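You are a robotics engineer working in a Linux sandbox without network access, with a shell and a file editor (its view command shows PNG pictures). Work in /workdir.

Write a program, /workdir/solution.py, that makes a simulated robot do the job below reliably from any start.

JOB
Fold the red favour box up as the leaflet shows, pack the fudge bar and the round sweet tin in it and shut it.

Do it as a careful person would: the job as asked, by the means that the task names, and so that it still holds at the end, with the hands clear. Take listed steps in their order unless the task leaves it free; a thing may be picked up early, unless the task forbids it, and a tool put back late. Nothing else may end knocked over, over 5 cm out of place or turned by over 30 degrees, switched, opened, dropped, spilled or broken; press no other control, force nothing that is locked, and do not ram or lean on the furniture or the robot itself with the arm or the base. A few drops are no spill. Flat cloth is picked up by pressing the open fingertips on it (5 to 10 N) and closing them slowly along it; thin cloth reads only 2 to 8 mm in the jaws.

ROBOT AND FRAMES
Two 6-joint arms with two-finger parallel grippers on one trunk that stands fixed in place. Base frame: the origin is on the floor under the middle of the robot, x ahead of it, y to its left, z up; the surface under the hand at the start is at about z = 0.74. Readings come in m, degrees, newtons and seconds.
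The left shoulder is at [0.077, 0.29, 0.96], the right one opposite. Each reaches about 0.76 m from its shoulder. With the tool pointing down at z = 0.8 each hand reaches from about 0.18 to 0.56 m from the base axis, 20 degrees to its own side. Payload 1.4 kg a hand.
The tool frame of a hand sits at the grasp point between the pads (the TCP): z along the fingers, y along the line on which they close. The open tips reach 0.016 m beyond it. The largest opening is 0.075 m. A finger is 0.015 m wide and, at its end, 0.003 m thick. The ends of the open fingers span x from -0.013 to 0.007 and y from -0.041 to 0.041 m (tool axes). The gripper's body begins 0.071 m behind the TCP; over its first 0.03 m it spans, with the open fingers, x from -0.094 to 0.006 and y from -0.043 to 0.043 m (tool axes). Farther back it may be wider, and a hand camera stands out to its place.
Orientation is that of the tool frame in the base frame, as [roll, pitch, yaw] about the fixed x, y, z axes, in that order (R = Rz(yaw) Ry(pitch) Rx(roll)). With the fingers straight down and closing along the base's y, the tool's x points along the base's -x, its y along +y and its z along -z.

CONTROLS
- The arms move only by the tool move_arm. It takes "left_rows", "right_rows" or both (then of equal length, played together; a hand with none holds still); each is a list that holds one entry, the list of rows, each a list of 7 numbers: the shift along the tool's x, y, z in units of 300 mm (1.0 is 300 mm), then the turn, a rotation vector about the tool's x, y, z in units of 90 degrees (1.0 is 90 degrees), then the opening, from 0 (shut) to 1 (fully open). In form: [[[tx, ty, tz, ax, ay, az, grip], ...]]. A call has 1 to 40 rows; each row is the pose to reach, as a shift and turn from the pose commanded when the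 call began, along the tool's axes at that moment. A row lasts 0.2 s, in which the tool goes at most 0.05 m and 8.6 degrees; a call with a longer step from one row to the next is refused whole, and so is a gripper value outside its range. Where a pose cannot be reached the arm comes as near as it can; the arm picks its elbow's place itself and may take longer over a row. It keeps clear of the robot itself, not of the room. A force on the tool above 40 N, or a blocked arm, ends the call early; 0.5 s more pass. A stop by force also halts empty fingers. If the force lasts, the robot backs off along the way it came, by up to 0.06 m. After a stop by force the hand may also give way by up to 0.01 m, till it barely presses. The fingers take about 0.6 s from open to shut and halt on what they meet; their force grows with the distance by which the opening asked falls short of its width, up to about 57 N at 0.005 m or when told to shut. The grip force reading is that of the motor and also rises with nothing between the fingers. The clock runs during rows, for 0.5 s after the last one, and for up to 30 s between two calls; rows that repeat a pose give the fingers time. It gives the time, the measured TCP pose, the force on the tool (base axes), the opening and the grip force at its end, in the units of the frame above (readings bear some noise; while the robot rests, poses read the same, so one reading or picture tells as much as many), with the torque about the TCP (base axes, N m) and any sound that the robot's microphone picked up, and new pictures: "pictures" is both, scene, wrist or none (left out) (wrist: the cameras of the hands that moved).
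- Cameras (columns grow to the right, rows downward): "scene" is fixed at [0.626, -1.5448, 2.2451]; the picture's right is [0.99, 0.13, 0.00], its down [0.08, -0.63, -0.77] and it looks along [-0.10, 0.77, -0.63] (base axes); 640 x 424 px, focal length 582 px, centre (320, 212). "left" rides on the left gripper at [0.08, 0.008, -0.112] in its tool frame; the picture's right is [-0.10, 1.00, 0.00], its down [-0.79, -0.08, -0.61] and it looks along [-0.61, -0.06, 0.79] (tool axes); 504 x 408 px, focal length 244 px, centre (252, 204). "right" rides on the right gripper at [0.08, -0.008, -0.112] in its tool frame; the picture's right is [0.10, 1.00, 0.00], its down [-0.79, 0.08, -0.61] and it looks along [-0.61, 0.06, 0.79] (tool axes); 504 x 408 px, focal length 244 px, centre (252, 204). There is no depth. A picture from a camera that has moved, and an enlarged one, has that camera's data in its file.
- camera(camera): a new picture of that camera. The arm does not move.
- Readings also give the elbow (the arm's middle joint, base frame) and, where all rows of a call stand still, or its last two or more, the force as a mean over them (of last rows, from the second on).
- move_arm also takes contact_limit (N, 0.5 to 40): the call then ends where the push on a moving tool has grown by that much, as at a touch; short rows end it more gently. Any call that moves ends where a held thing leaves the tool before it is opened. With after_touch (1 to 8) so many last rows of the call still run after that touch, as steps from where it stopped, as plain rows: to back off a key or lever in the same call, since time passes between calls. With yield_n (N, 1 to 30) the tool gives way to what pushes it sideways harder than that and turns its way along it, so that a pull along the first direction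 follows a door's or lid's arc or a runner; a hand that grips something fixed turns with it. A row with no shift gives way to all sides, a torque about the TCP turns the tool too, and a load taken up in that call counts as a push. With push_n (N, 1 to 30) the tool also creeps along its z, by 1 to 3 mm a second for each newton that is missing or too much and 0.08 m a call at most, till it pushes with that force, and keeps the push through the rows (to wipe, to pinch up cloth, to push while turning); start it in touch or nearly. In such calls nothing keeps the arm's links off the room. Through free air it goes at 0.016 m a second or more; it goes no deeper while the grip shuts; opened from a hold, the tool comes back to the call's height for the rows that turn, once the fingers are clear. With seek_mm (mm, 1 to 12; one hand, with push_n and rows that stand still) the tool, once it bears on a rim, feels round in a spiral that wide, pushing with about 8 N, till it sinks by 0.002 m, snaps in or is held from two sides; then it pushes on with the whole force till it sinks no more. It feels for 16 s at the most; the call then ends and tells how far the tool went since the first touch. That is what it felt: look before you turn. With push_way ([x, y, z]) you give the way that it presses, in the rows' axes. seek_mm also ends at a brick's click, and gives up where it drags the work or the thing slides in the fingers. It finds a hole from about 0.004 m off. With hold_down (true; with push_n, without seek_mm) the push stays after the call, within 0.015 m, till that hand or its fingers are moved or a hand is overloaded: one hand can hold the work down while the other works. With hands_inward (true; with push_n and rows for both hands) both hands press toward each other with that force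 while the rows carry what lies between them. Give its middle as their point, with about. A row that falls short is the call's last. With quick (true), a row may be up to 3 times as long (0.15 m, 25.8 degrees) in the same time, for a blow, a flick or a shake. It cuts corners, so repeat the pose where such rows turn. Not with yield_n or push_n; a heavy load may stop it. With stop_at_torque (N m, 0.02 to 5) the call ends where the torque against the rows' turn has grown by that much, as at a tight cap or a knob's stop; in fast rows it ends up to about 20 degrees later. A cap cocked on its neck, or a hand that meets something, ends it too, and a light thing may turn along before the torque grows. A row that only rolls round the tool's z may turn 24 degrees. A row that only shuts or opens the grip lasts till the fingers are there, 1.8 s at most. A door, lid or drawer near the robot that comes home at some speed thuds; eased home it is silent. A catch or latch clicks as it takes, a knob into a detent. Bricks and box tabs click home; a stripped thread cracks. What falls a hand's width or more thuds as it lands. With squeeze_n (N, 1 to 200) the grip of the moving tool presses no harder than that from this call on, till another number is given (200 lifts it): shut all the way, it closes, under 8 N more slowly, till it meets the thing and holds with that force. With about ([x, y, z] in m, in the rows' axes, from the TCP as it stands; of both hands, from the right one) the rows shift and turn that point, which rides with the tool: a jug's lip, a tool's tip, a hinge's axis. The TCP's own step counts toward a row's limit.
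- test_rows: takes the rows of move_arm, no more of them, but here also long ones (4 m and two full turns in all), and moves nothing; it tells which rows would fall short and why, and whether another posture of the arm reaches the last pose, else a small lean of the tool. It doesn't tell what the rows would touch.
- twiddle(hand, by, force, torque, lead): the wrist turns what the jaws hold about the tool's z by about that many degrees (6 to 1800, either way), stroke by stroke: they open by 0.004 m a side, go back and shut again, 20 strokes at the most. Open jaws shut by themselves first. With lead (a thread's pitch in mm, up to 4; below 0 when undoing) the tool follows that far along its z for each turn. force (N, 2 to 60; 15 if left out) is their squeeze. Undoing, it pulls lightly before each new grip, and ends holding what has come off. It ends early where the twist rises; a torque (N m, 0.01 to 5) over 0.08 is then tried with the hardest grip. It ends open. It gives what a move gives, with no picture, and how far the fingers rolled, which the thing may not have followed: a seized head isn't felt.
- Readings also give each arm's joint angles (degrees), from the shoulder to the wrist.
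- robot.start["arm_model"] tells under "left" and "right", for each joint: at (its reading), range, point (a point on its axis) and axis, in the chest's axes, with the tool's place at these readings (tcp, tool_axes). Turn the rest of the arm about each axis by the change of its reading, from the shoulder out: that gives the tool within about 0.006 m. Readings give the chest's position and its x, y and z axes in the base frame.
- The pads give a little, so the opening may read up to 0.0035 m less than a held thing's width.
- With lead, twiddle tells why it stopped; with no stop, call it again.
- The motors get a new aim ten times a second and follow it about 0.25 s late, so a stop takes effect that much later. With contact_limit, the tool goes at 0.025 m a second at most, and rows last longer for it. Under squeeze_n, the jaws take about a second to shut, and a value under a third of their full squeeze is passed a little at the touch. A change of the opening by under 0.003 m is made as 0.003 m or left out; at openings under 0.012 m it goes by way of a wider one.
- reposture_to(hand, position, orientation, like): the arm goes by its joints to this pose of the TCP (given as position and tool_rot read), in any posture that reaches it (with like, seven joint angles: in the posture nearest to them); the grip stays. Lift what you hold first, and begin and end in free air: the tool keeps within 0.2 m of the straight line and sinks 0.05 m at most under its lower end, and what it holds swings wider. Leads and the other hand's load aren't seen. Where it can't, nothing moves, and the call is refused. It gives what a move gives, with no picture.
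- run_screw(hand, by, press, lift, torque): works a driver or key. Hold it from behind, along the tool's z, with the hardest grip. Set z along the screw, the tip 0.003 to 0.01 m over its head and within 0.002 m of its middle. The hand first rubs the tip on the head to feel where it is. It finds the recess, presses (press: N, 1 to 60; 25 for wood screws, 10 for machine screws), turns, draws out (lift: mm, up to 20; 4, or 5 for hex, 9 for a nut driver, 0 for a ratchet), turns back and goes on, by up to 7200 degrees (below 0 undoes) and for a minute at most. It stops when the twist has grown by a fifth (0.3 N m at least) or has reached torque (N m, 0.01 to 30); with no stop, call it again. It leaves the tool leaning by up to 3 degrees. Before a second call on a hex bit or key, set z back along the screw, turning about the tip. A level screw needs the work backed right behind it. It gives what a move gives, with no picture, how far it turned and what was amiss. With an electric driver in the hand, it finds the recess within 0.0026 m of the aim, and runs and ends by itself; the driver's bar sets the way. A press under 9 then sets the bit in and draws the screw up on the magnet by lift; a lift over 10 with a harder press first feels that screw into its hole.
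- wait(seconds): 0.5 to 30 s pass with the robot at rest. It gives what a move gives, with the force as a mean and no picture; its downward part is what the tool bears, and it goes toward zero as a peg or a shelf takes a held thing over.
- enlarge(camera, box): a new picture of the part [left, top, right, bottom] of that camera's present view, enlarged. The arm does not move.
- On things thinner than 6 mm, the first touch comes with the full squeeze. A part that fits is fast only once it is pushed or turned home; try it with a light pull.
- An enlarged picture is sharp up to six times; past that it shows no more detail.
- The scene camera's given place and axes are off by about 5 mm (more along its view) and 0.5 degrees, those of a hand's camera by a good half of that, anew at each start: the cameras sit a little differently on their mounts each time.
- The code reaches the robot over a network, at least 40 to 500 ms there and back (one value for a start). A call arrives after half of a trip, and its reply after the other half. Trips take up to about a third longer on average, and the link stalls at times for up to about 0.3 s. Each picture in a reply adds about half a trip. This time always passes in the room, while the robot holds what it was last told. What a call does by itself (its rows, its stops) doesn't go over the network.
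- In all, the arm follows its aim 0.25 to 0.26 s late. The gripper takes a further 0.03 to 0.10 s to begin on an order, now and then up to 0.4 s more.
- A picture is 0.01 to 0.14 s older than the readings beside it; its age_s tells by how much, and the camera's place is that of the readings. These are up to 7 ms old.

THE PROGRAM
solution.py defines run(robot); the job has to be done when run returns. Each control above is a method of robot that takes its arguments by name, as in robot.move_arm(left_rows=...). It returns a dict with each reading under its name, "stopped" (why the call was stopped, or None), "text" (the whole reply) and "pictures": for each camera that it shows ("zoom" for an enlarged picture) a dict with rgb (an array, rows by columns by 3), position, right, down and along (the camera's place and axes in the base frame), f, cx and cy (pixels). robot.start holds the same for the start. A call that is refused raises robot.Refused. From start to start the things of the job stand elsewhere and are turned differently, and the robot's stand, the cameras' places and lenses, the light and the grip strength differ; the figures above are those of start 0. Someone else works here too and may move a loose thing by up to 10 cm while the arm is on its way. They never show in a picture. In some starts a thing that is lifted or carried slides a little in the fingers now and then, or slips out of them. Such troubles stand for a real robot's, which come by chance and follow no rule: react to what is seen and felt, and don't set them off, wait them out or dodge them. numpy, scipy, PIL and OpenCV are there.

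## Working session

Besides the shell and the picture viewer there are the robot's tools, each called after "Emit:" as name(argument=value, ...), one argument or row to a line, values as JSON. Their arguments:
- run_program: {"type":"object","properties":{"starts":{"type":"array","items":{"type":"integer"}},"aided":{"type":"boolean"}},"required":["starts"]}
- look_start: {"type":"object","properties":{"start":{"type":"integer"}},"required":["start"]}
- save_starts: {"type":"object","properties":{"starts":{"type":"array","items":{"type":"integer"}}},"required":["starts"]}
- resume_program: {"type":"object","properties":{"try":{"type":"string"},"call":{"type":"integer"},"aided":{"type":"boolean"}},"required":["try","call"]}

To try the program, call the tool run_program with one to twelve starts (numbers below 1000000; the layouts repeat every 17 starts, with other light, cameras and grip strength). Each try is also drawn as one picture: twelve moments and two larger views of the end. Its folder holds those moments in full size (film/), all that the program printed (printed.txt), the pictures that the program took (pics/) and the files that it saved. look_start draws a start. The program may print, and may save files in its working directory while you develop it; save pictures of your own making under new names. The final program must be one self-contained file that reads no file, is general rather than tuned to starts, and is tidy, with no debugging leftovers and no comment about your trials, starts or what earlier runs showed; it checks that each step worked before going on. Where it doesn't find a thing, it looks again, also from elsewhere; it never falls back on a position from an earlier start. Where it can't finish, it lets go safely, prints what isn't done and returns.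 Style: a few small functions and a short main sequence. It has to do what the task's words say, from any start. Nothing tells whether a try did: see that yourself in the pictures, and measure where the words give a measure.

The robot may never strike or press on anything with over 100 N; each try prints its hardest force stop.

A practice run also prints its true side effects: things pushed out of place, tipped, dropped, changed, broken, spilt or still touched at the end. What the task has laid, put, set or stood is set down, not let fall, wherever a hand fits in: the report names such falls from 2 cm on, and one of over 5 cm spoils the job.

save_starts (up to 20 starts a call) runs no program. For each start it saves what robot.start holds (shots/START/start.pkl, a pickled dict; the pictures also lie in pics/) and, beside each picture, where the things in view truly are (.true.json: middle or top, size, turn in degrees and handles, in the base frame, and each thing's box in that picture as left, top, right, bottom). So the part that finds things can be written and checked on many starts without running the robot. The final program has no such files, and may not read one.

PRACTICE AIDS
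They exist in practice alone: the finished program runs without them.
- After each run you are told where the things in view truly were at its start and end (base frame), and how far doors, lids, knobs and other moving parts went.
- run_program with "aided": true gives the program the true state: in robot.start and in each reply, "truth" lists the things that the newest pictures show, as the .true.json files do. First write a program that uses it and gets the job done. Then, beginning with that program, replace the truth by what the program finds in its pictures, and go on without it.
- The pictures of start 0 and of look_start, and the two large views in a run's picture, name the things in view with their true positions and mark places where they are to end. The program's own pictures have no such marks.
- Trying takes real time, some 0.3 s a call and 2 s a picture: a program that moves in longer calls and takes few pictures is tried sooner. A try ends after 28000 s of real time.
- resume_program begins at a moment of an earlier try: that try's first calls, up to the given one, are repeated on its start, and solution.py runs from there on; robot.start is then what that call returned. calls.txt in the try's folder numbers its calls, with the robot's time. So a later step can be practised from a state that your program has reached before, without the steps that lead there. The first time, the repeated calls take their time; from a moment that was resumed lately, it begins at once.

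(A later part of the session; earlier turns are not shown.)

```bash
cd /workdir/dev; ls old; grep -n -A14 -E "def (drag|st_drag|st_pack|pack|pick)" old/*.py | cut -d- -f3- | cut -c1-230 | head -70
```

```text
cal.py
cal2.py
calres.pkl
colfit.py
colfit2.py
dry.py
e1.py
e2.py
e3.py
e4.py
e5.py
e6.py
e6b.py
e7.py
e8.py
exp_old.py
f1.py
f2.py
f3.py
f4.py
fing.py
fr.py
go.py
harness.py
kin.py
lib0.py
lib1.py
sim.py
src
t1.py
t2.py
old/colfit.py:19:def pack(D): return [np.array([fr(h,d[i]) for d in D]) for i,h in enumerate(('left','right'))],np.array([d[2] for d in D])
def balls(x,F,g):
    x=x.reshape(-1,7);P=[]
    for k,((f,*_),v) in enumerate(zip(C,x)):
        p=(v[:3]*(1-t)+v[3:6]*t)[None]+(np.sign(C[k][1][1])*37.5*g[:,None,None]*np.array([0,1,0]) if k>=8 else 0*g[:,None,None])
        P.append(np.einsum('nij,nkj->nki',F[:,f,:3,:3],p)+F[:,f,None,:3,3]*1000)
    return np.concatenate(P,1),np.repeat(x[:,6],9)
def dist(x,D):
    (FL,FR),g=D;a,r=balls(x,FL,g[:,0]);b,_=balls(x,FR,g[:,1])
    d=(np.sqrt(np.maximum(0,(a*a).sum(2)[:,:,None]+(b*b).sum(2)[:,None]-2*a@b.transpose(0,2,1)))-r[:,None]-r).reshape(len(a),-1);k=d.argmin(1)
    return d.min(1),k//len(r)//9,k%len(r)//9
def bd(x,y,D):
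    b,r=balls(x,D[0][1],D[1][:,1]);d=np.hypot(np.maximum(b[...,0]-y[0],0),np.maximum(np.maximum(b[...,2]-y[1],y[2]-b[...,2]),0))-r;return d.min(1),d.argmin(1)//9
x0=np.array([[*a,*b,r] for f,a,b,r in C],float).ravel();y0=np.array([120,920,850.])
Da,Db,Df=pack(arm),pack(body),pack(free)

old/colfit2.py:20:def pack(D): return [np.array([fr(h,d[i]) for d in D]) for i,h in enumerate(('left','right'))],np.array([d[2] for d in D])
def balls(x,F,g):
    x=x.reshape(-1,7);P=[]
    for k,((f,*_),v) in enumerate(zip(C,x)):
        p=(v[:3]*(1-t)+v[3:6]*t)[None]+(np.sign(C[k][1][1])*37.5*g[:,None,None]*np.array([0,1,0]) if k>=8 else 0*g[:,None,None])
        P.append(np.einsum('nij,nkj->nki',F[:,f,:3,:3],p)+F[:,f,None,:3,3]*1000)
    return np.concatenate(P,1),np.repeat(x[:,6],9)
def dist(x,D):
    (FL,FR),g=D;a,r=balls(x,FL,g[:,0]);b,_=balls(x,FR,g[:,1])
    d=(np.sqrt(np.maximum(0,(a*a).sum(2)[:,:,None]+(b*b).sum(2)[:,None]-2*a@b.transpose(0,2,1)))-r[:,None]-r).reshape(len(a),-1);k=d.argmin(1)
    return d.min(1),k//len(r)//9,k%len(r)//9
def bd(x,y,D):
    b,r=balls(x,D[0][1],D[1][:,1]);d=np.hypot(np.maximum(b[...,0]-y[0],0),np.maximum(np.maximum(b[...,2]-y[1],y[2]-b[...,2]),0))-r;return d.min(1),d.argmin(1)//9
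x0=np.array([[*a,*b,r] for f,a,b,r in C],float).ravel();y0=np.array([120,920,850.])
Da,Db,Df=pack(arm),pack(body),pack(free)

old/exp_old.py:320:def pack(a,name,spot,axes,squeeze,opening):
    rig=a.rig;t=DEV['T'][name];p=np.r_[t['centre'][:2]+DEV['off'],TABLE+.014];P=rig.panels();q=apply(rig.box,(*spot,.0064))
    A=np.concatenate([closing_along(spin(Z,t['yaw']+k)[:3,1])[::2] for k in axes]);A=A[A[:,2,2]<-cos(41)];turns=spin(Z,np.arange(-90,91,15))
    pick=a.strain(Step(tips_at(p,A),P,0*Z,JAWS))[1].sum(0)
    put=np.array([sum(a.strain(Step(tips_at(q+h*Z,R@A),P,0*Z,opening))[1].sum(0) for h in(0,.08)) for R in turns])
    i,j=np.unravel_index((pick+put).argmin(),put.shape);T,U=tips_at(p,A[j]),tips_at(q,turns[i]@A[j]);print('pack',pick[j].round(),put[i,j].round(),-U[:3,2]@rig.box[:3,:3],U[:3,1]@rig.box[:3,:3])
    a.travel(pose(.05*Z)@T);a.trim();a.move([T]);a.trim();a.move([T,T],jaws=0,squeeze_n=squeeze);show(a,'picked')
    V=pose(.09*Z-.06*rig.box[:3,1])@U;a.move([pose(.06*Z)@T,pose(.16*rig.box[:3,0])@V,V,pose(.08*Z)@U],pace=.03);a.trim();a.move([U],force=-2*Z);show(a,'put');a.move([U,U,pose(.085*Z)@U],jaws=opening,squeeze_n=200);look(a);show(a)
    print(apply(inv(tbox()),DEV['T'][name]['centre'])*1000)
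old/exp_old.py:329:def st_pack(rig):
    let_go(rig.left);park(rig.left);pack(rig.right,'fudge bar',(-.033,0),(0,180),5,.058);pack(rig.right,'round sweet tin',(.05,0),range(0,360,30),12,.066)
def st_shut(rig):
    a,b=rig.right,rig.left;c='tuck flap';sync(rig);B=rig.box;t0=rig.tracker.angle(c);xy=(0,293)
    def push(l,t,n):
        s=touch(rig,c,xy,{c:t,'lid':l});p=apply(inv(B)@s.panels[c],np.r_[xy,0]/1000)-(0,.0665,.065)
        return s._replace(force=B[:3,:3]@(np.cross(X,p)*.3/(p@p)-n*unit(p)))
    S=[touch(rig,c,xy,{},0,15)]+[push(l,t0+d,n) for l,d,n in((0,3,2),(12,8,3),(25,6,2),(40,4,1),(52,4,1))]+[push(*v) for v in((52,80,7),(54,100,9),(57,116,9),(65,116,9),(74,115,9),(75,103,2))]+[free(rig,(0,-80,80),{c:102,'lid':72}
    P=plan(a,S,'shut');dirs(rig,P);a.travel(P[0],jaws=0);go(a,S,P,1,6);a.shoot();show(a,'down');sync(rig)
    Q=[free(rig,(0,y,z)) for y,z in((88,85),(80,52),(70,52))];R=plan(b,Q,'stop');b.travel(R[0],jaws=0);go(b,Q,R,1,3)
    for i,j in((6,9),(9,11),(11,13)): go(a,S,P,i,j,.008);j==9 and a.trim();a.shoot();show(a,j);view(rig,(.5,-.3,.25))
    off(b);S=[touch(rig,'lid',(0,235),{'lid':l,c:t},n,o) for l,t,n,o in((60,102,0,15),(72,102,3,0),(90,90,6,0),(90,90,15,0),(90,90,0,0),(80,90,0,30))]
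    P=plan(a,S,'press');a.travel(P[0],jaws=0);go(a,S,P,1,4);a.shoot();show(a,'pressed');go(a,S,P,4,6);rig.call('wait',seconds=5);look(a);show(a);view(rig,(.5,-.3,.25))
def st_wl(rig): sweep(rig.left,'left lid wing',(-134,171),178);let_go(rig.right);sync(rig);grip(rig.left,'front wall',(-55,-98),(-.5,0,.85),[{'tuck flap':k,'lid':12} for k in(50,90)])
def st_slide(rig):


def twist(a,c,xy,k1):
    rig=a.rig;sync(rig);k0=rig.tracker.angle(c);rest=.62*(k1-22)+3
    def make(sg):
        global SIDE
        SIDE=sg;return [clamp(rig,c,xy,{},jaws=.04,held=False,back=.05),clamp(rig,c,xy,{},jaws=.04)]+[clamp(rig,c,xy,{c:k}) for k in[*np.linspace(k0,k1,6),(k1+rest)/2,rest]]+[clamp(rig,c,xy,{c:rest},jaws=.03,back=b) for b in(0,.05
    S,P=either(a,make,c);print((-P[1,:3,2]@rig.box[:3,:3]).round(2));a.travel(P[0],jaws=.04)
    for i,j in((1,3),(3,8),(8,12)): go(a,S,P,i,j,.02);rig.other(a).shoot();show(a,j)
    look(a);show(a)
def st_wl(rig): twist(rig.left,'left lid wing',(-130,205),115);sweep(rig.left,'left lid wing',(-141,195),178)
def st_tuck(rig): let_go(rig.right);sync(rig);grip(rig.left,'front wall',(-55,-98),(-.5,0,.85),[{'tuck flap':k,'lid':12} for k in(50,90)]);twist(rig.right,'tuck flap',(70,295),108)
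def st_wr(rig): twist(rig.right,'right lid wing',(130,205),115);sweep(rig.right,'right lid wing',(141,195),178)
```

```bash
cd /workdir/dev; cat > /tmp/e.py <<'E'
from ed import *
sub('d','        self.debug = score, bare, tall\n','')
sub('d','''        red, green, blue = np.moveaxis(rectify(view, eye, log_colours(view, 0.8), grid), 2, 0)
''','''        colours = rectify(view, eye, log_colours(view, 0.8), grid)
        colours[self.to_edge[cell_of(grid)] < -0.02] = np.nan
        for other in self.things.keys() - {name, "board"}:
            colours[self.gap_to(other, grid) < 0.005] = np.nan
        red, green, blue = np.moveaxis(colours, 2, 0)
''')
sub('d','''        self.debug = score
        if score < 0.0:''','''        if score < LEAST_FIT[name]:''')
sub('d','CORNERS =','LEAST_FIT = {"board": 0.9, "fudge bar": 1.05, "sweet tin": 1.5}\nCORNERS =')
fn('e','''
def locate(rig, name):
    """Find a thing on the table with the right hand's camera: from close by, or else from higher up and other sides."""
    arm, centre = rig.right, rig.room.things.get(name, rig.room.things["board"] @ pose(SIZES[name] * Z))[:3, 3]
    for side, height, reach in ((0, 0.13, 0.1), (0, 0.22, 0.2), (70, 0.2, 0.2), (-70, 0.2, 0.3)):
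        with suppress(Failed):
            watch(arm, viewpoint(arm, centre, side, height), centre)
            view = rig.view(arm.hand)
            return rig.room.locate(name, view, rig.tracker.camera(view, rig.tracker.state), centre, reach)
    raise Failed(f"the {name} is not to be seen")


def survey(rig):
    """Find the flat box, learn each arm's errors from several views of it, and draw a plan of the table."""
    def look_round(*ranges):
        for view in rig.look(0.7, *ranges):
            if view.camera in rig.trusted:
                rig.room.add(view, rig.tracker.camera(view, rig.tracker.state), rig.box)

    look_round([(0.35, 180)])
    for arm in rig.arms:
        stand_by(arm)
    for arm, place, target in ((rig.left, (0.36, 0.1, 1.04), (0.5, 0.15, TABLE)), (rig.right, (0.3, -0.4, 1.02), (0.45, -0.4, TABLE))):
        middle = apply(rig.box, 0.04 * Y)
        for roll in (-55, 0, 55):
            watch(arm, viewpoint(arm, middle, -roll, 0.14), middle, roll)
            look_round()
        watch(arm, place + rig.box[1, 3] * Y, target + rig.box[1, 3] * Y)
        look_round()
        stand_by(arm)
    rig.room.survey(rig.panels())
    for name in reversed(GOODS):
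        locate(rig, name)
''','find_blank')
sub('e','def stand_by','''def viewpoint(arm, target, side, height):
    """A place this high over the table, short of the target as seen from the arm's foot or from so far to one side."""
    back = spin(Z, side)[:3, :3] @ unit((FOOT[arm.hand] - target) * (1, 1, 0))
    return np.maximum(target + 0.13 * back, (0.27, -1, TABLE + height))


def stand_by''')
sub('e','''        self.room, self.scene_focal = Room(), robot.start["pictures"]["scene"]["f"]
''','''        self.room, self.scene_focal = Room(), robot.start["pictures"]["scene"]["f"]
        self.expect_box(on_table(0.35, 0, 0))
''')
sub('a','import re\n','import re\nfrom contextlib import suppress\n')
sub('d','SIDE_SHADE =','GOODS = ("fudge bar", "sweet tin")\nSIDE_SHADE =')
fn('f','''
def free_place(rig, low, high, *hands):
    """A pose for the box in or near this range of x, y and yaw, with a free way there and room for hands at these places (mm)."""
    here, low, high = rig.tracker.state[SLIDE], np.array(low), np.array(high)
    slack = np.array([0.03, 0.05, 16]) * (high > low)
    places = np.r_[[here], RANDOM.uniform(low - slack, high + slack, (2500, 3))]
    card = apply(inv(rig.box), np.concatenate([apply(T, RIMS[name][0][::3]) for name, T in rig.panels().items()]))
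    gaps = [rig.room.gap(apply(on_table(*(here + share * (places - here)).T), card)) for share in (0.4, 0.7, 1)]
    gaps += [rig.room.gap(apply(on_table(*places.T), mm(hand))) - 0.01 for hand in hands]
    gaps += [rig.room.to_edge[cell_of(apply(on_table(*places.T), 0.8 * PANELS["floor"].outline))]]
    costs = sum(((0.025 - gap.min(1)).clip(0) / 0.01)**2 for gap in gaps)
    costs += norm((places - places.clip(low, high)) / (0.012, 0.02, 5), axis=1)**2
    costs += norm((places - here) / (0.1, 0.1, 30), axis=1) + 0.5 * (places != here).any(1)
    return on_table(*places[costs.argmin()])


def drag(arm, place):
    """Slide the flat blank to this place under the shut fingertips, which it follows only in part."""
    rig = arm.rig
    for _ in range(4):
        way, spot = (place - rig.box)[:3, 3], apply(rig.box, mm(0, 45, 1.4))
        if norm(way) < 0.01:
            return
        poses = tips_at(spot, ATTITUDES[ATTITUDES[:, 2, 2] < -cos(25)])
        above, down, there = approach(arm, Step(pose(0.03 * Z) @ poses), *(
            Step(pose(share * way) @ poses, 0, 5 * share * unit(way) - 24 * Z, holding=True) for share in (0, 1.2)))
        arm.move(Step(down.pose), down, there, Step(there.pose), Step(pose(0.06 * Z) @ there.pose), pace=0.01)
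        rig.expect_box(place)
        rig.look()
    raise Failed("the box does not follow the hand")


def carry(arm, zone):
    """Take the box by its front wall to a free place in this zone; once its walls are locked, just off the table."""
    rig, place = arm.rig, free_place(arm.rig, *zone)
    lift = pose(0.006 * Z * ("left outer wall" in rig.known))
    for _ in range(4):
        miss = inv(rig.box) @ place
        if norm(miss[:3, 3]) < 0.012 and norm(turn_of(miss)) < 4:
            return
        hold(arm)
        grasp = inv(rig.box) @ arm.goal
        arm.move(*(Step(lift @ blend(rig.box, place, share) @ grasp) for share in (0, 0.33, 0.67, 1)), Step(place @ grasp), pace=0.015)
        rig.expect_box(place)
        settle(arm)
        hold(arm)
        rig.look()
    raise Failed("the box does not follow the hand")
''','carry')
sub('g','''SLANT = unit(np.array([-32.0, 0, -33]))
''','''SLANT = unit(np.array([-32.0, 0, -33]))

# Where the arms can do each step: the box's least and greatest x, y and yaw, then places (mm) that the hands need.
WALL_ZONE = (0.31, -0.06, -72), (0.38, 0.21, -47), (-130, 370, 90), (-250, 330, 140)
SIDE_ZONE = (0.345, -0.06, -93), (0.395, 0.21, -87), (290, 0, 25), (-290, 0, 25), (420, 0, 130), (-420, 0, 130)
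WING_ZONE = (0.37, 0, -91), (0.39, 0.16, -85), (-330, 60, 190)
TUCK_ZONE = (0.385, 0.165, -88), (0.415, 0.21, -82)
SHUT_ZONE = (0.365, 0, -49), (0.415, 0.13, -42), (0, 200, 120), (20, -220, 40)
''')
fn('g','''
def fold_front_wall(rig):
    arm, yaw = rig.left, turn_of(rig.box)[2]
    if rig.angle("front wall") < 50:
        stand_by(rig.right)
        nearest, farthest = np.interp(yaw, (-60, -10), (0.345, 0.29)), np.interp(yaw, (-90, -70), (0.38, 0.425))
        drag(arm, free_place(rig, (nearest, 0.04, yaw), (farthest, 0.26, yaw)))
        for _ in range(4):
            if rig.angle("front wall") < 19:
                ratchet_front(arm)
        require(rig, "front wall", 16)
        scoop_front(arm)
        bend_front(arm, (82, 3))
    hold(arm)
    carry(arm, WALL_ZONE)
    bend_front(arm, (90, 3), (115, 5), (143, 12))
    rig.call("wait", seconds=2)
    bend_front(arm, (110, 0), (82, 0))
    settle(arm)
    rig.look()
''')
E
./py /tmp/e.py; cat > pl.py <<'E'
from ld import *
import types,time
R=pickle.load(open('/tmp/rooms.pkl','rb'));I=[]
def px(p): return np.int32(((np.array([.95,.65])-p[...,:2])/.004)[...,::-1])
for s in R:
    st=pickle.load(open(looks(f'051_start{s}')[7],'rb'));r=Rig.__new__(Rig);r.tracker=Tracker({});r.tracker.state=st['after'].copy();r.known={};r.bent=set();r.room=room=Room();room.__dict__.update(R[s])
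    for n,tn in zip(GOODS,('fudge bar','round sweet tin')): x=st['T'][tn];room.things[n]=pose(np.add(x['centre'],SIZES[n]*Z/2),x['yaw']*Z)
    G=np.stack(np.meshgrid(.95-.004*np.arange(220),.65-.004*np.arange(290),[TABLE+.005],indexing='ij'),-1)[:,:,0]
    im=np.uint8(np.stack([200*(room.to_tall[cell_of(G)]<0),70*(room.to_edge[cell_of(G)]>0),255*(room.gap_to('board',G)<0)],-1)).copy();o=f'{s} {r.tracker.state[SLIDE]*(100,100,1)}'
    yaw=r.tracker.state[5];t0=time.time()
    F={c:90 for c in CREASES if 'lid' not in c and 'tuck' not in c}
    for z,ang,col in((((np.interp(yaw,(-60,-10),(.345,.29)),.04,yaw),(np.interp(yaw,(-90,-70),(.38,.425)),.26,yaw)),{},(255,255,255)),(WALL_ZONE,{'front wall':82},(255,255,0)),(SIDE_ZONE,{'back wall':58},(0,255,255)),(WING_ZONE,F,0),(TUCK_ZONE,F,0),(SHUT_ZONE,F,(255,120,255))):
        r.expect(ang);r.expect_box(free_place(r,*z));P=r.panels();g=min(room.gap(apply(T,RIMS[n][0])).min() for n,T in P.items())
        o+=' | '+' '.join(f'{v:.0f}' for v in r.tracker.state[SLIDE]*(100,100,1))+f' g{g*1000:.0f}'*bool(g<.03)+''.join(f' h{v*1000:.0f}' for h in z[2:] for v in room.gap(apply(r.box,mm(h))) if v<.03)
        if col:
            for n,T in P.items(): cv2.polylines(im,[px(apply(T,PANELS[n].outline))],1,col)
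    print(o,round(time.time()-t0));I.append(im)
grid(I,4)
E
./py pl.py
```

```text
0 [ 26.9  12.4 -59.9] | 32 13 -60 g5 | 32 11 -77 g24 | 35 10 -86 | 37 10 -88 | 39 16 -85 | 39 13 -49 4
2 [ 26.5  24.7 -28.5] | 31 25 -28 | 31 22 -45 | 35 20 -90 | 37 16 -85 | 38 16 -85 | 40 13 -49 4
3 [ 28.4  -6.  -72.2] | 35 4 -72 | 35 4 -72 | 35 3 -87 | 37 4 -85 | 38 17 -84 | 39 12 -49 4
5 [ 26.5  24.8 -32. ] | 29 19 -32 g10 | 29 19 -32 g10 h25 | 33 26 -86 g23 | 37 16 -88 | 39 17 -87 | 38 14 -46 g21 4
7 [ 27.7  19.9 -77.8] | 34 19 -78 g21 | 32 18 -72 g24 | 35 17 -87 | 37 16 -86 | 39 16 -84 | 38 13 -49 4
8 [31.4 19.3 -6.6] | 29 25 -7 | 31 24 -70 g9 h25 | 34 21 -96 | 37 16 -90 g27 | 38 19 -86 g22 | 36 14 -45 g22 4
10 [ 26.4  14.9 -37. ] | 31 13 -37 g5 | 31 13 -78 g22 | 35 13 -88 | 37 13 -88 | 38 16 -83 | 39 12 -49 4
11 [ 36.2  19.7 -89.1] | 36 20 -89 | 37 19 -72 | 37 20 -87 | 37 16 -86 | 38 16 -88 | 38 13 -49 4
12 [ 44.6  22.4 -76.1] | 41 22 -76 | 37 21 -73 | 37 21 -86 | 37 16 -90 | 39 17 -87 | 39 13 -50 4
13 [ 35.3  25.5 -61.7] | 34 23 -62 | 31 21 -58 | 35 19 -88 | 37 16 -87 | 39 17 -88 | 38 12 -49 4
15 [ 34.8  24.4 -38.2] | 34 23 -38 | 33 20 -47 | 35 17 -86 | 37 16 -85 | 38 17 -82 | 38 13 -49 4
16 [ 41.4  21.3 -58.4] | 41 21 -58 | 38 20 -60 | 38 19 -86 | 38 16 -86 | 38 16 -86 | 41 12 -49 4
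```

View /workdir/pics/z.png

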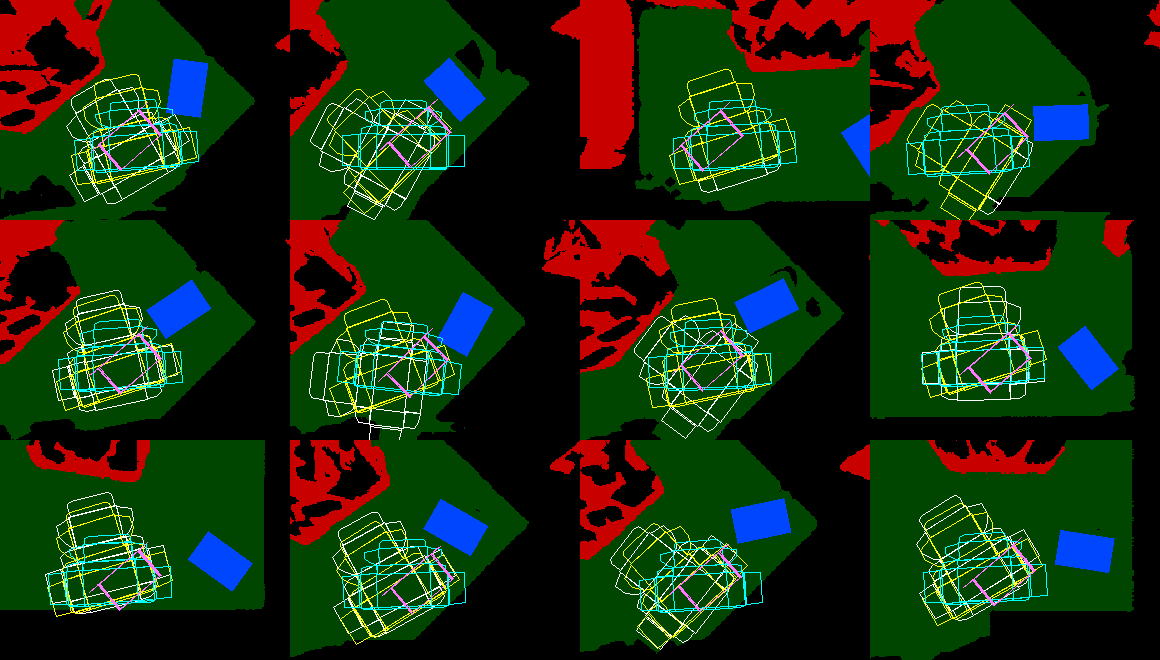

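```bash
cd /workdir/dev; cat > src/h_main.py <<'E'

# ---------------------------------------------------------------- packing

def in_box(rig, name):
    return (abs(apply(inv(rig.box), rig.room.things[name][:3, 3])[:2]) < mm(66, 34)).all()


def plan_packing(arm, name):
    """Steps to hover over a thing, grip it, hover over the box and set it down there, beside the other thing."""
    rig, (_, width, height) = arm.rig, SIZES[name]
    other, = (apply(inv(rig.box), rig.room.things[good][:3, 3]) for good in GOODS if good != name)
    grips = closing_along(Y)[closing_along(Y)[:, 2, 2] < -cos(45)]
    picks, puts = ((0,), (75, 90, 105, 255, 270, 285)) if name == "fudge bar" else (range(0, 180, 20), range(0, 360, 15))
    picks, puts, grips = map(np.array, zip(*product(picks, puts, tips_at((0.005 - height) * Z, grips[::2]))))
    picks = rig.room.things[name] @ spin(Z, picks) @ grips
    puts = rig.box @ pose((-0.036 * np.sign(other[0]), 0.002, CARD / 2 + height)) @ spin(Z, puts) @ grips
    return arm.plan(*(Step(pose(above * Z) @ poses, jaws, holding=True) for poses, above, jaws in (
        (picks, 0.055, JAWS), (picks, 0, JAWS), (puts, 0.085, width + 0.012), (puts, 0, width + 0.012))))


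def pick_up(arm, name):
    """Take a thing in a light grip, and return the steps that set it down in the box."""
    rig = arm.rig
    locate(rig, name)
    planned = rig.room.things[name]
    above, grip, *setting = plan_packing(arm, name)
    arm.travel(above)
    rig.sight(name, planned[:3, 3], 0.06)
    moved = inv(planned) @ rig.room.things[name]
    if norm(moved[:3, 3]) > 0.02 or abs(moved[0, 1]) > sin(10):
        raise Failed(f"the {name} has moved")
    grip = planned @ pose(moved[:3, 3], ((turn_of(moved)[2] + 90) % 180 - 90) * Z) @ inv(planned) @ grip.pose
    for height in (0.025, 0):
        arm.move(Step(pose(height * Z) @ grip, JAWS))
        arm.trim()
    arm.move(*[Step(grip)] * 4, squeeze_n=SQUEEZE[name])
    arm.load = name
    arm.move(Step(pose(0.04 * Z) @ grip))
    return setting


def pack(arm, name):
    rig = arm.rig
    if not in_box(rig, name):
        over, down = pick_up(arm, name)
        over, down = approach(arm, over._replace(jaws=0), down)
        arm.move(over, Step(pose(0.012 * Z) @ down.pose))
        arm.trim()
        arm.move(Step(down.pose, 0, -2 * Z), pace=0.004)
        arm.load = None
        rig.room.things[name] = pose(apply(down.pose, TIP * Z) + (SIZES[name][2] - 0.005) * Z)
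        arm.move(down, down, over._replace(jaws=down.jaws), squeeze_n=200)
    locate(rig, name)
    if not in_box(rig, name):
        raise Failed(f"the {name} is not in the box")


# ---------------------------------------------------------------- the job

def clear_hands(rig):
    """Let go of everything and take both hands away from the box."""
    for arm in sorted(rig.arms, key=lambda arm: arm.has_box):
        with suppress(Failed):
            let_go(arm)
        with suppress(Failed):
            arm.move(Step(arm.tool, min(arm.width + 0.015, JAWS)), squeeze_n=200)
            stand_by(arm)


def attempt(rig, step, *arguments):
    """Do a step; where it fails, stand back, look at the box anew and try again."""
    for tries_left in (3, 2, 1, 0):
        try:
            return step(*arguments)
        except Failed as trouble:
            if not tries_left:
                raise
            print(f"Trying again: {trouble}.")
            clear_hands(rig)
            rig.bent = set(CREASES) - rig.known.keys()
            with suppress(Failed):
                rig.look()


def run(robot):
    rig = Rig(robot)
    left, right = rig.arms
    steps = [(survey, rig), (fold_front_wall, rig), (fold_back_wall, rig), (fold_all_ears, rig),
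             (fold_side, right), (fold_side, left), (fold_wing, left), (fold_wing, right), (fold_tuck, rig),
             (carry, left, SHUT_ZONE), *((pack, right, name) for name in GOODS), (shut_lid, rig)]
    try:
        while steps:
            attempt(rig, *steps[0])
            del steps[0]
        print("The box is folded, packed and shut.")
    except Failed as trouble:
        print(f"Stopped, as {trouble}. Not done:", ", ".join(step.__name__.replace("_", " ") for step, *_ in steps))
    clear_hands(rig)
E
cat > /tmp/e.py <<'E'
from ed import *
sub('a','from contextlib import suppress\n','from contextlib import suppress\nfrom itertools import product\n')
sub('d','SIDE_SHADE =','SQUEEZE = {"fudge bar": 5, "sweet tin": 7}\nSIDE_SHADE =')
sub('e','''            view = rig.view(arm.hand)
            return rig.room.locate(name, view, rig.tracker.camera(view, rig.tracker.state), centre, reach)
''','''            return rig.sight(name, centre, reach)
''')
sub('e','''    def look(self''','''    def sight(self, name, centre, reach):
        view = self.view("right")
        self.room.locate(name, view, self.tracker.camera(view, self.tracker.state), centre, reach)

    def look(self''')
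sub('e','''        reply = getattr(self.robot, control)(**arguments)
''','''        try:
            reply = getattr(self.robot, control)(**arguments)
        except self.robot.Refused as refusal:
            raise Failed(f"the robot refused a call ({refusal})") from refusal
''')
sub('e','''    look_round([(0.35, 180)])
''','''    for arm in rig.arms:
        arm.synchronise()
    look_round([(0.35, 180)])
''')
sub('c','self.jaws, self.has_box = self.width, False','self.jaws, self.has_box, self.load = self.width, False, None')
sub('c','''            lost = re.search(r"row (\\d+).*left the tool", reply["text"])
''','''            lost = re.search(r"row (\\d+).*left the tool", reply["text"])
            if self.load and (lost or abs(self.width - SIZES[self.load][1]) > 0.007):
                self.lose_load()
''')
sub('c','''    def gaps(''','''    def lose_load(self):
        name, self.load = self.load, None
        self.restart()
        self.rig.room.things[name] = pose((*self.tool[:2, 3], TABLE + SIZES[name][2]))
        raise Failed(f"the {name} is not in the hand")

    def gaps(''')
sub('c','''        balls = hull(links, width).reshape(-1, 3)
''','''        balls = hull(links, self.width if self.load else width).reshape(-1, 3)
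''')
sub('c','''        """How far each ball is from anything, at each of these motor angles."""
        return self.gaps(self.links(joints), width, None).min(0)
''','''        """How far each ball, swollen at the fingertips by a load, is from anything at each of these motor angles."""
        return self.gaps(self.links(joints), width, None).min(0) - 0.025 * bool(self.load) * (BALL_RADIUS < 0.003)
''')
sub('g','''def flap(arm''','''def fold_all_ears(rig):
    carry(rig.right, SIDE_ZONE)
    for arm in rig.arms:
        fold_ears(arm, 148, 64)


def flap(arm''')
sub('g','''def fold_wing(arm):
    rig, wing = arm.rig, f"{arm.hand} lid wing"
''','''def fold_side(arm):
    """Raise the outer wall on this hand's side, roll the inner wall over the ears and seat its tabs."""
    rig = arm.rig
    first = f"{arm.other.hand} outer wall" not in rig.locked
    if f"{arm.hand} outer wall" not in rig.locked:
        carry(arm.other, SIDE_ZONE)
        if rig.angle(f"{arm.hand} outer wall") < 28:
            fold_ears(arm, *((148, 58) if first else (176, 80)))
            raise_flap(arm)
        if first:
            prop_walls(rig)
        else:
            hold(arm.other)
        rig.clicks = 0
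        roll_flap(arm)
        rig.known |= flap(arm, 90, 90, 90) | {"front wall": 90, "back wall": 90}
        rig.bent.clear()
    for _ in range(3):
        seat_tabs(arm)
        if rig.clicks >= 2:
            return
    raise Failed(f"the {arm.hand} tabs have not clicked home")


def fold_wing(arm):
    rig, wing = arm.rig, f"{arm.hand} lid wing"
    carry(arm.other, WING_ZONE)
''')
rm('g','lock_side')
sub('g','''    hold(rig.left)
    twist(rig.right, "tuck flap"''','''    carry(rig.left, TUCK_ZONE)
    hold(rig.left)
    twist(rig.right, "tuck flap"''')
sub('e','''    def angle(self''','''    @property
    def locked(self):
        return {crease for crease, angle in self.known.items() if angle}

    def angle(self''')
sub('f','"left outer wall" in rig.known','"left outer wall" in rig.locked')
sub('h','''    if not in_box(rig, name):
        over, down''','''    let_go(arm.other)
    stand_by(arm.other)
    if not in_box(rig, name):
        rig.look()
        over, down''')
sub('harness.py','def run(robot):','def run(robot):')
E
./py /tmp/e.py
cat > exp.py <<'E'
def stages(rig):
    L,R=rig.arms
    S=dict(sur=(survey,rig),front=(fold_front_wall,rig),back=(fold_back_wall,rig),ears=(fold_all_ears,rig),sr=(fold_side,R),sl=(fold_side,L),wl=(fold_wing,L),wr=(fold_wing,R),tuck=(fold_tuck,rig),toD=(carry,L,SHUT_ZONE),fudge=(pack,R,GOODS[0]),tin=(pack,R,GOODS[1]),shut=(shut_lid,rig),end=(clear_hands,rig))
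    K=list(S)
    for name in (K[K.index(TODO[0].split('-')[0]):K.index(TODO[0].split('-')[1])+1] if '-' in TODO[0] else TODO):
        step=S.get(name) or (globals()['st_'+name],rig)
        attempt(rig,*step) if RETRY else step[0](*step[1:])
        mark(rig,name)
RETRY=0
E
cat > /tmp/e.py <<'E'
from ed import *
sub('harness.py',"if caller()=='find_blank': DEV","if caller()=='look_round': DEV")
sub('harness.py',"tracker=rig.tracker.__dict__,room=rig.room.__dict__,","tracker=rig.tracker.__dict__,room=dict(things=rig.room.things,to_edge=np.float16(rig.room.to_edge.clip(-.05,.1)),to_tall=np.float16(rig.room.to_tall.clip(-.1,.2))),")
sub('harness.py',"            t.__dict__.update(st['tracker']);","            views=views or [];t.__dict__.update(st['tracker']);")
open('harness.py','a').write('''_sight=Rig.sight;_survey=Room.survey
def _sighted(rig,name,centre,reach):
    x=lambda:DEV['T'].get({'sweet tin':'round sweet tin'}.get(name,name))
    if LOCAL(rig):
        rig.call('wait',seconds=.5)
        if x(): rig.room.things[name]=pose(np.add(x()['centre'],SIZES[name]*Z/2)+DEV['off'],x()['yaw']*Z*(name=='fudge bar'))
        return
    o='MISSED'
    try:
        _sight(rig,name,centre,reach);T=rig.room.things[name];o=I(T[:3,3]*1000)
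        if x(): o='d '+I((T[:3,3]-SIZES[name]*Z/2-x()['centre']-DEV['off'])*1000)+f" {(turn_of(T)[2]-x()['yaw']+90)%180-90:.0f}"*(name=='fudge bar')
    finally:
        print('!' if o=='MISSED' else '+',DEV['n'],'sight',name[:5],f"{DEV['score']:.2f}",o)
        pickle.dump(dict(freeze(rig),views=DEV.pop('views'),T=DEV['T'],after=rig.tracker.state,args=(name,centre,reach)),open(f"sight{DEV['n']:04d}.pkl",'wb'))
Rig.sight=_sighted
_best=best_outline
def best_outline(*a):
    r=_best(*a);DEV['score']=r[0]
    if 'mujoco' in sys.modules and 'sim' in sys.modules and 'util' in sys.modules:
        f,t=(np.array(DEV['T'][n]['centre']) for n in('fudge bar','round sweet tin'));return 1,pose((*(f+t)[:2]/2,.749),(bearing(*(f-t)[1::-1])+90)*Z)
    return r
''')
E
./py /tmp/e.py
(timeout 570 python3 go.py local 0 sur-ears > /tmp/o0 2>&1 &  timeout 570 python3 go.py local 8 sur-ears > /tmp/o8 2>&1; wait); for s in 0 8; do grep -v '^\. ' /tmp/o$s | cut -c1-200; done
```

```text
MARK sur 45 t=47 [265 124 -60]
!STOP force [ -9. -13.  39.]
! Failed: the left hand was stopped on its way
 real 21s
MARK sur 45 t=47 [314 193 -7]
! Failed: the left hand has not got the front wall
 real 30s
```

```bash
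cd /workdir/dev; for s in 0 8; do tail -n 22 /tmp/o$s | cut -c1-150; done
```

```text
MARK sur 45 t=47 [265 124 -60]
!STOP force [ -9. -13.  39.]
. 51 drag l -10 75 0 e 0 0 0 F -1 1 4 w-1.8 [283 148 -60] Lf+/f=32 Lf-/f=18
! Failed: the left hand was stopped on its way
. 51  l -10 75 0 e 0 0 0 F -1 1 4 w-1.8  
. 51  r 261 -107 238 e 0 0 0 F 0 0 0 w75.0  
 real 21s
MARK sur 45 t=47 [314 193 -7]
. 51 drag l -38 97 62 e 0 2 0 F 0 0 0 w-1.8 [292 241 -8] Lf+/f=19 Lf-/f=18
. 59 het_front l 60 -69 7 e 0 0 0 F 0 0 0 w75.0  
. 61 het_front l 57 -68 -1 e -3 1 -2 F 0 0 9 w75.0  Lf+/f=9
. 62 het_front l 57 -69 -1 e -3 0 -2 F 0 -1 8 w69.0  Lf+/f=16 Lf-/fw=8
. 63 het_front l 57 -64 1 e -3 -3 0 F 0 -5 17 w54.2 [292 244 -7] fw:50 Lf+/fw=27 Lf-/fw=23
. 64 het_front l 60 -69 51 e 0 0 0 F 0 0 0 w75.0 [292 245 -7] fw:17 Lf+/fw=24 Lf-/fw=27 Lf+/f=23
. 72 het_front l 60 -69 7 e 0 0 0 F 0 0 0 w75.0  
. 74 het_front l 57 -68 -1 e -3 1 -2 F 0 0 10 w75.0  Lf+/f=10
. 75 het_front l 57 -70 -1 e -3 -1 -2 F 0 -1 9 w63.4 [292 244 -7] Lf+/f=13 Lf-/fw=7
. 76 het_front l 57 -65 1 e -3 -3 0 F -1 -5 16 w55.2 [292 245 -7] fw:69 Lf+/fw=20 Lf-/fw=22
. 77 het_front l 60 -69 51 e 0 0 0 F 0 0 0 w75.0 [292 249 -6] fw:30 Lf+/fw=18 Lf-/fw=34 Lf+/f=20
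. 82 oop_front l 60 -98 14 e 0 0 0 F 0 0 0 w75.0  
. 83 oop_front l 61 -74 38 e 1 1 6 F -2 -5 19 w7.6 [297 277 -6] fw:51 
! Failed: the left hand has not got the front wall
. 83  l 61 -74 38 e 1 1 6 F -2 -5 19 w7.6  
. 83  r 45 -333 238 e -1 0 0 F 0 0 0 w75.0  
 real 30s
```

```bash
cd /workdir/dev; grep -E "oop_front|end_front|MARK|look" ../runs/052*/log.txt | cut -c1-120 | head -14
```

```text
+ 43 look ratchet_front 147/149 73/79 86/92  d 0 -1 0
+ 52 look ratchet_front 145/147 71/77 79/89  d 0 -1 0 fw:16/18
+ 56 look ratchet_front 146/148 71/77 79/91  d 0 0 0
+ 65 look ratchet_front 132/137 72/77 71/93  d 0 -2 0 fw:30/30
. 67 oop_front l 55 -98 13 e -5 0 -1 F 1 0 0 w74.9  
. 68 oop_front l 62 -69 36 e 2 6 4 F -1 0 2 w3.9 [352 257 -35] fw:68 
. 69 end_front l 64 -31 20 e 2 5 -2 F 0 3 13 w3.5 [357 259 -35] fw:139 rfe:-3 lfe:-3 
. 71 end_front l 61 -76 36 e -1 -5 -1 F 2 0 -1 w2.7 [348 249 -38 z2 t1] fw:82 rfe:-1 lfe:-1 
+ 74 look fold_front_wall 146/149 54/55 136/167  d -1 -3 -1 fw:83/81
MARK front 74 t=87 [349 251 -37 z2 t1] fw:81
. 76 end_front l 59 -74 33 e -2 -3 -3 F -1 0 3 w2.7 [356 206 -54] fw:83 
+ 79 look carry 147/151 52/53 179/201  d 0 -1 0
MARK toA 79 t=90 [356 206 -54] fw:83
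+ 84 look hold 145/150 172/180 232/262  d 0 0 0 fw:77/78
```

```bash
cd /workdir/dev; cat > /tmp/e.py <<'E'
from ed import *
sub('g','scoop(33, 0, 0), scoop(33, 0, 0), scoop(33, 0, 0), pace','scoop(31, 0, 0), scoop(33, 0, 0), scoop(40, 0, 0), scoop(40, 0, 0), pace')
sub('f','0, 5 * share * unit(way) - 24 * Z, holding=True) for share in (0, 1.2)))','0, 3 * share * unit(way) - 15 * Z, holding=True) for share in (0, 1.2)))')
E
./py /tmp/e.py
cat > two <<'E'
#!/bin/bash
# two A B args... : run the replica on two starts
cd /workdir/dev; a=$1; b=$2; shift 2
for s in $a $b; do timeout 570 python3 go.py local $s "$@" > /tmp/o$s 2>&1 & done; wait
for s in $a $b; do echo "== $s"; grep -B${B:-0} -v '^\. ' /tmp/o$s | grep -v '^--' | cut -c1-170; done
E
chmod +x two; ./two 0 8 sur-ears; grep -h -E "drag|oop_fr" /tmp/o0 /tmp/o8
```

```text
== 0
MARK sur 45 t=47 [265 124 -60]
!STOP force [ -9. -17.  49.]
! Failed: the left hand was stopped on its way
 real 19s
== 8
MARK sur 45 t=47 [314 193 -7]
! 91 look carry 140/149 56/65 169/170  d 0 0 0 fw:58/81
!LIMIT left [104.4  27.3  29.6 -24.1  37.6  35.8]
!STOP force [-31.  -1.  76.]
! Failed: the left hand was stopped on its way
 real 34s
. 51 drag l 1 52 0 e 0 0 0 F 0 0 0 w-1.8 [269 129 -60] Lf+/f=31 Lf-/f=22
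. 51 drag l -38 96 61 e 0 1 0 F 0 0 0 w-1.8 [289 241 -8] Lf+/f=17 Lf-/f=14
. 82 oop_front l 60 -98 14 e 0 0 0 F 0 0 0 w75.0  
. 83 oop_front l 61 -60 46 e 1 17 7 F 0 3 6 w2.4 [294 275 -7] fw:69 
```

```bash
cd /workdir/dev; cat > /tmp/e.py <<'E'
from ed import *
sub('f','''        poses = tips_at(spot, ATTITUDES[ATTITUDES[:, 2, 2] < -cos(25)])
''','''        trailing = ATTITUDES[:, :3, :3] @ WRIST @ unit(way) > 0.02
        poses = tips_at(spot, ATTITUDES[trailing & (ATTITUDES[:, 2, 2] < -cos(25))])
''')
sub('f','''    arm.preload, arm.aim, arm.has_box = arm.pre''','''    rig.bent.discard("front wall")
    arm.preload, arm.aim, arm.has_box = arm.pre''')
E
./py /tmp/e.py;  ./two 0 8 front-sr from=sur; grep -h -E "drag|oop_fr" /tmp/o0 /tmp/o8
```

```text
== 0
MARK front 105 t=105 [367 216 -53 z1 t1] fw:81 rfe:-3 lfe:-3
MARK back 134 t=155 [374 218 -55] fw:72 bw:59 l:3 tf:2 rfe:-2 rlw:-2 lfe:-2
? plan sweep l 2:c19
MARK ears 195 t=237 [364 218 -88] fw:82 bw:56 rfe:75 rbe:72 lfe:78 lbe:73
! 207 look raise_flap 114/122 51/59 120/141  d 0 0 0 row:34/32 rwt:6/13 riw:9/4
! 212 look hold 126/135 182/196 123/148  d 0 0 0 fw:74/74 rwt:7/13 riw:9/4
! 216 look hold 208/236 178/192 105/114  d 0 -1 0 riw:12/4
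! 222 look prop_walls 124/159 53/56 46/55  d 0 -1 0 row:31/13 riw:14/2
! 228 look prop_walls 125/194 18/20 68/83  d 0 0 0 fw:89/89 bw:87/88 row:28/13 riw:15/2
! 232 look roll_flap 52/85 18/21 123/158  d -2 0 0 row:25/13 riw:17/1
! Failed: the right inner wall has not gone over the ears
 real 88s
== 8
MARK front 97 t=102 [312 254 -69 z1 t1] fw:81 rfe:-3 lfe:-3
? plan stand_by l 0:j17
? plan fold_back_wall l 9:j23
MARK back 126 t=154 [320 255 -70] fw:72 bw:60 l:3 tf:2 rfe:-2 rlw:2 lfe:-2
? plan sweep r 1:c19
MARK ears 187 t=236 [350 207 -94] fw:82 bw:57 rfe:76 rbe:77 lfe:76 lbe:70
! 234 look seat_tabs 29/55 17/21 12/29 LOST d 0 0 0
! Failed: the box is not to be seen
 real 87s
. 51 drag l -48 183 61 e -1 1 0 F 0 0 0 w-1.8 [355 228 -61] Lf+/f=26 Lf-/f=11
. 59 drag l 7 27 61 e -1 0 0 F 0 0 0 w-1.8 [347 217 -60] Lf+/f=7 Lf-/f=21
. 90 oop_front l 60 -98 14 e 0 0 0 F 0 0 0 w75.0  
. 91 oop_front l 63 -64 45 e 3 13 6 F 0 2 6 w2.4 [369 228 -58] fw:70 
. 51 drag l -35 91 61 e 0 0 0 F 0 0 0 w-1.8 [292 236 -8] Lf+/f=13 Lf-/f=11
. 82 oop_front l 60 -98 14 e 0 0 0 F 0 0 0 w75.0  
. 83 oop_front l 61 -60 45 e 1 17 6 F 0 3 6 w2.4 [296 269 -7] fw:69 
```

```bash
cd /workdir/dev; ./two 15 12 sur-end set="CHEAT=1" | grep -v "^! [0-9]* look"
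```

```text
== 15
? plan survey r 0:h36
MARK sur 45 t=45 [346 249 -38]
MARK front 89 t=89 [335 214 -48 z1 t1] fw:81 rfe:-3 lfe:-3
! plan fold_back_wall l 9:h604
MARK back 117 t=137 [342 217 -50] fw:72 bw:60 l:3 tf:2 rfe:-2 lfe:-2
? plan sweep l 2:c20
MARK ears 178 t=216 [359 209 -88] fw:81 bw:57 rfe:75 rbe:76 lfe:78 lbe:73
!STOP force [-4. -7. 46.]
! Failed: the right hand was stopped on its way
 real 92s
== 12
MARK sur 45 t=43 [444 228 -76]
!LIMIT left [108.1  38.1  25.  -11.2  50.8  48.6]
!LIMIT left [105.8  44.5  34.6  -3.5  51.9  50.8]
MARK front 97 t=96 [392 211 -70 z1 t1] fw:80 rfe:-3 lfe:-3
MARK back 125 t=141 [400 210 -71] fw:72 bw:62 l:3 rfe:-2 lfe:-2
MARK ears 186 t=221 [395 213 -87] fw:81 bw:59 rfe:76 rbe:75 lfe:76 lbe:71
! Failed: the right inner wall has not gone over the ears
 real 86s
```

```bash
cd /workdir/dev; cat > /tmp/e.py <<'E'
from ed import *
sub('g','(0.38, 0.21, -47)','(0.355, 0.21, -47)')
E
./py /tmp/e.py; python3 go.py real 0 sur-end set="CHEAT=1"
cat > logs <<'E'
#!/bin/bash
# logs RUN : notable lines of each start's log
for d in /workdir/runs/$1*; do echo "== ${d##*/}"; grep -B${B:-0} -v -E "^[${X:-.+}] " $d/log.txt | grep -v '^--' | cut -c1-${W:-150}; done
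E
chmod +x logs
```

```text
(no output)
```

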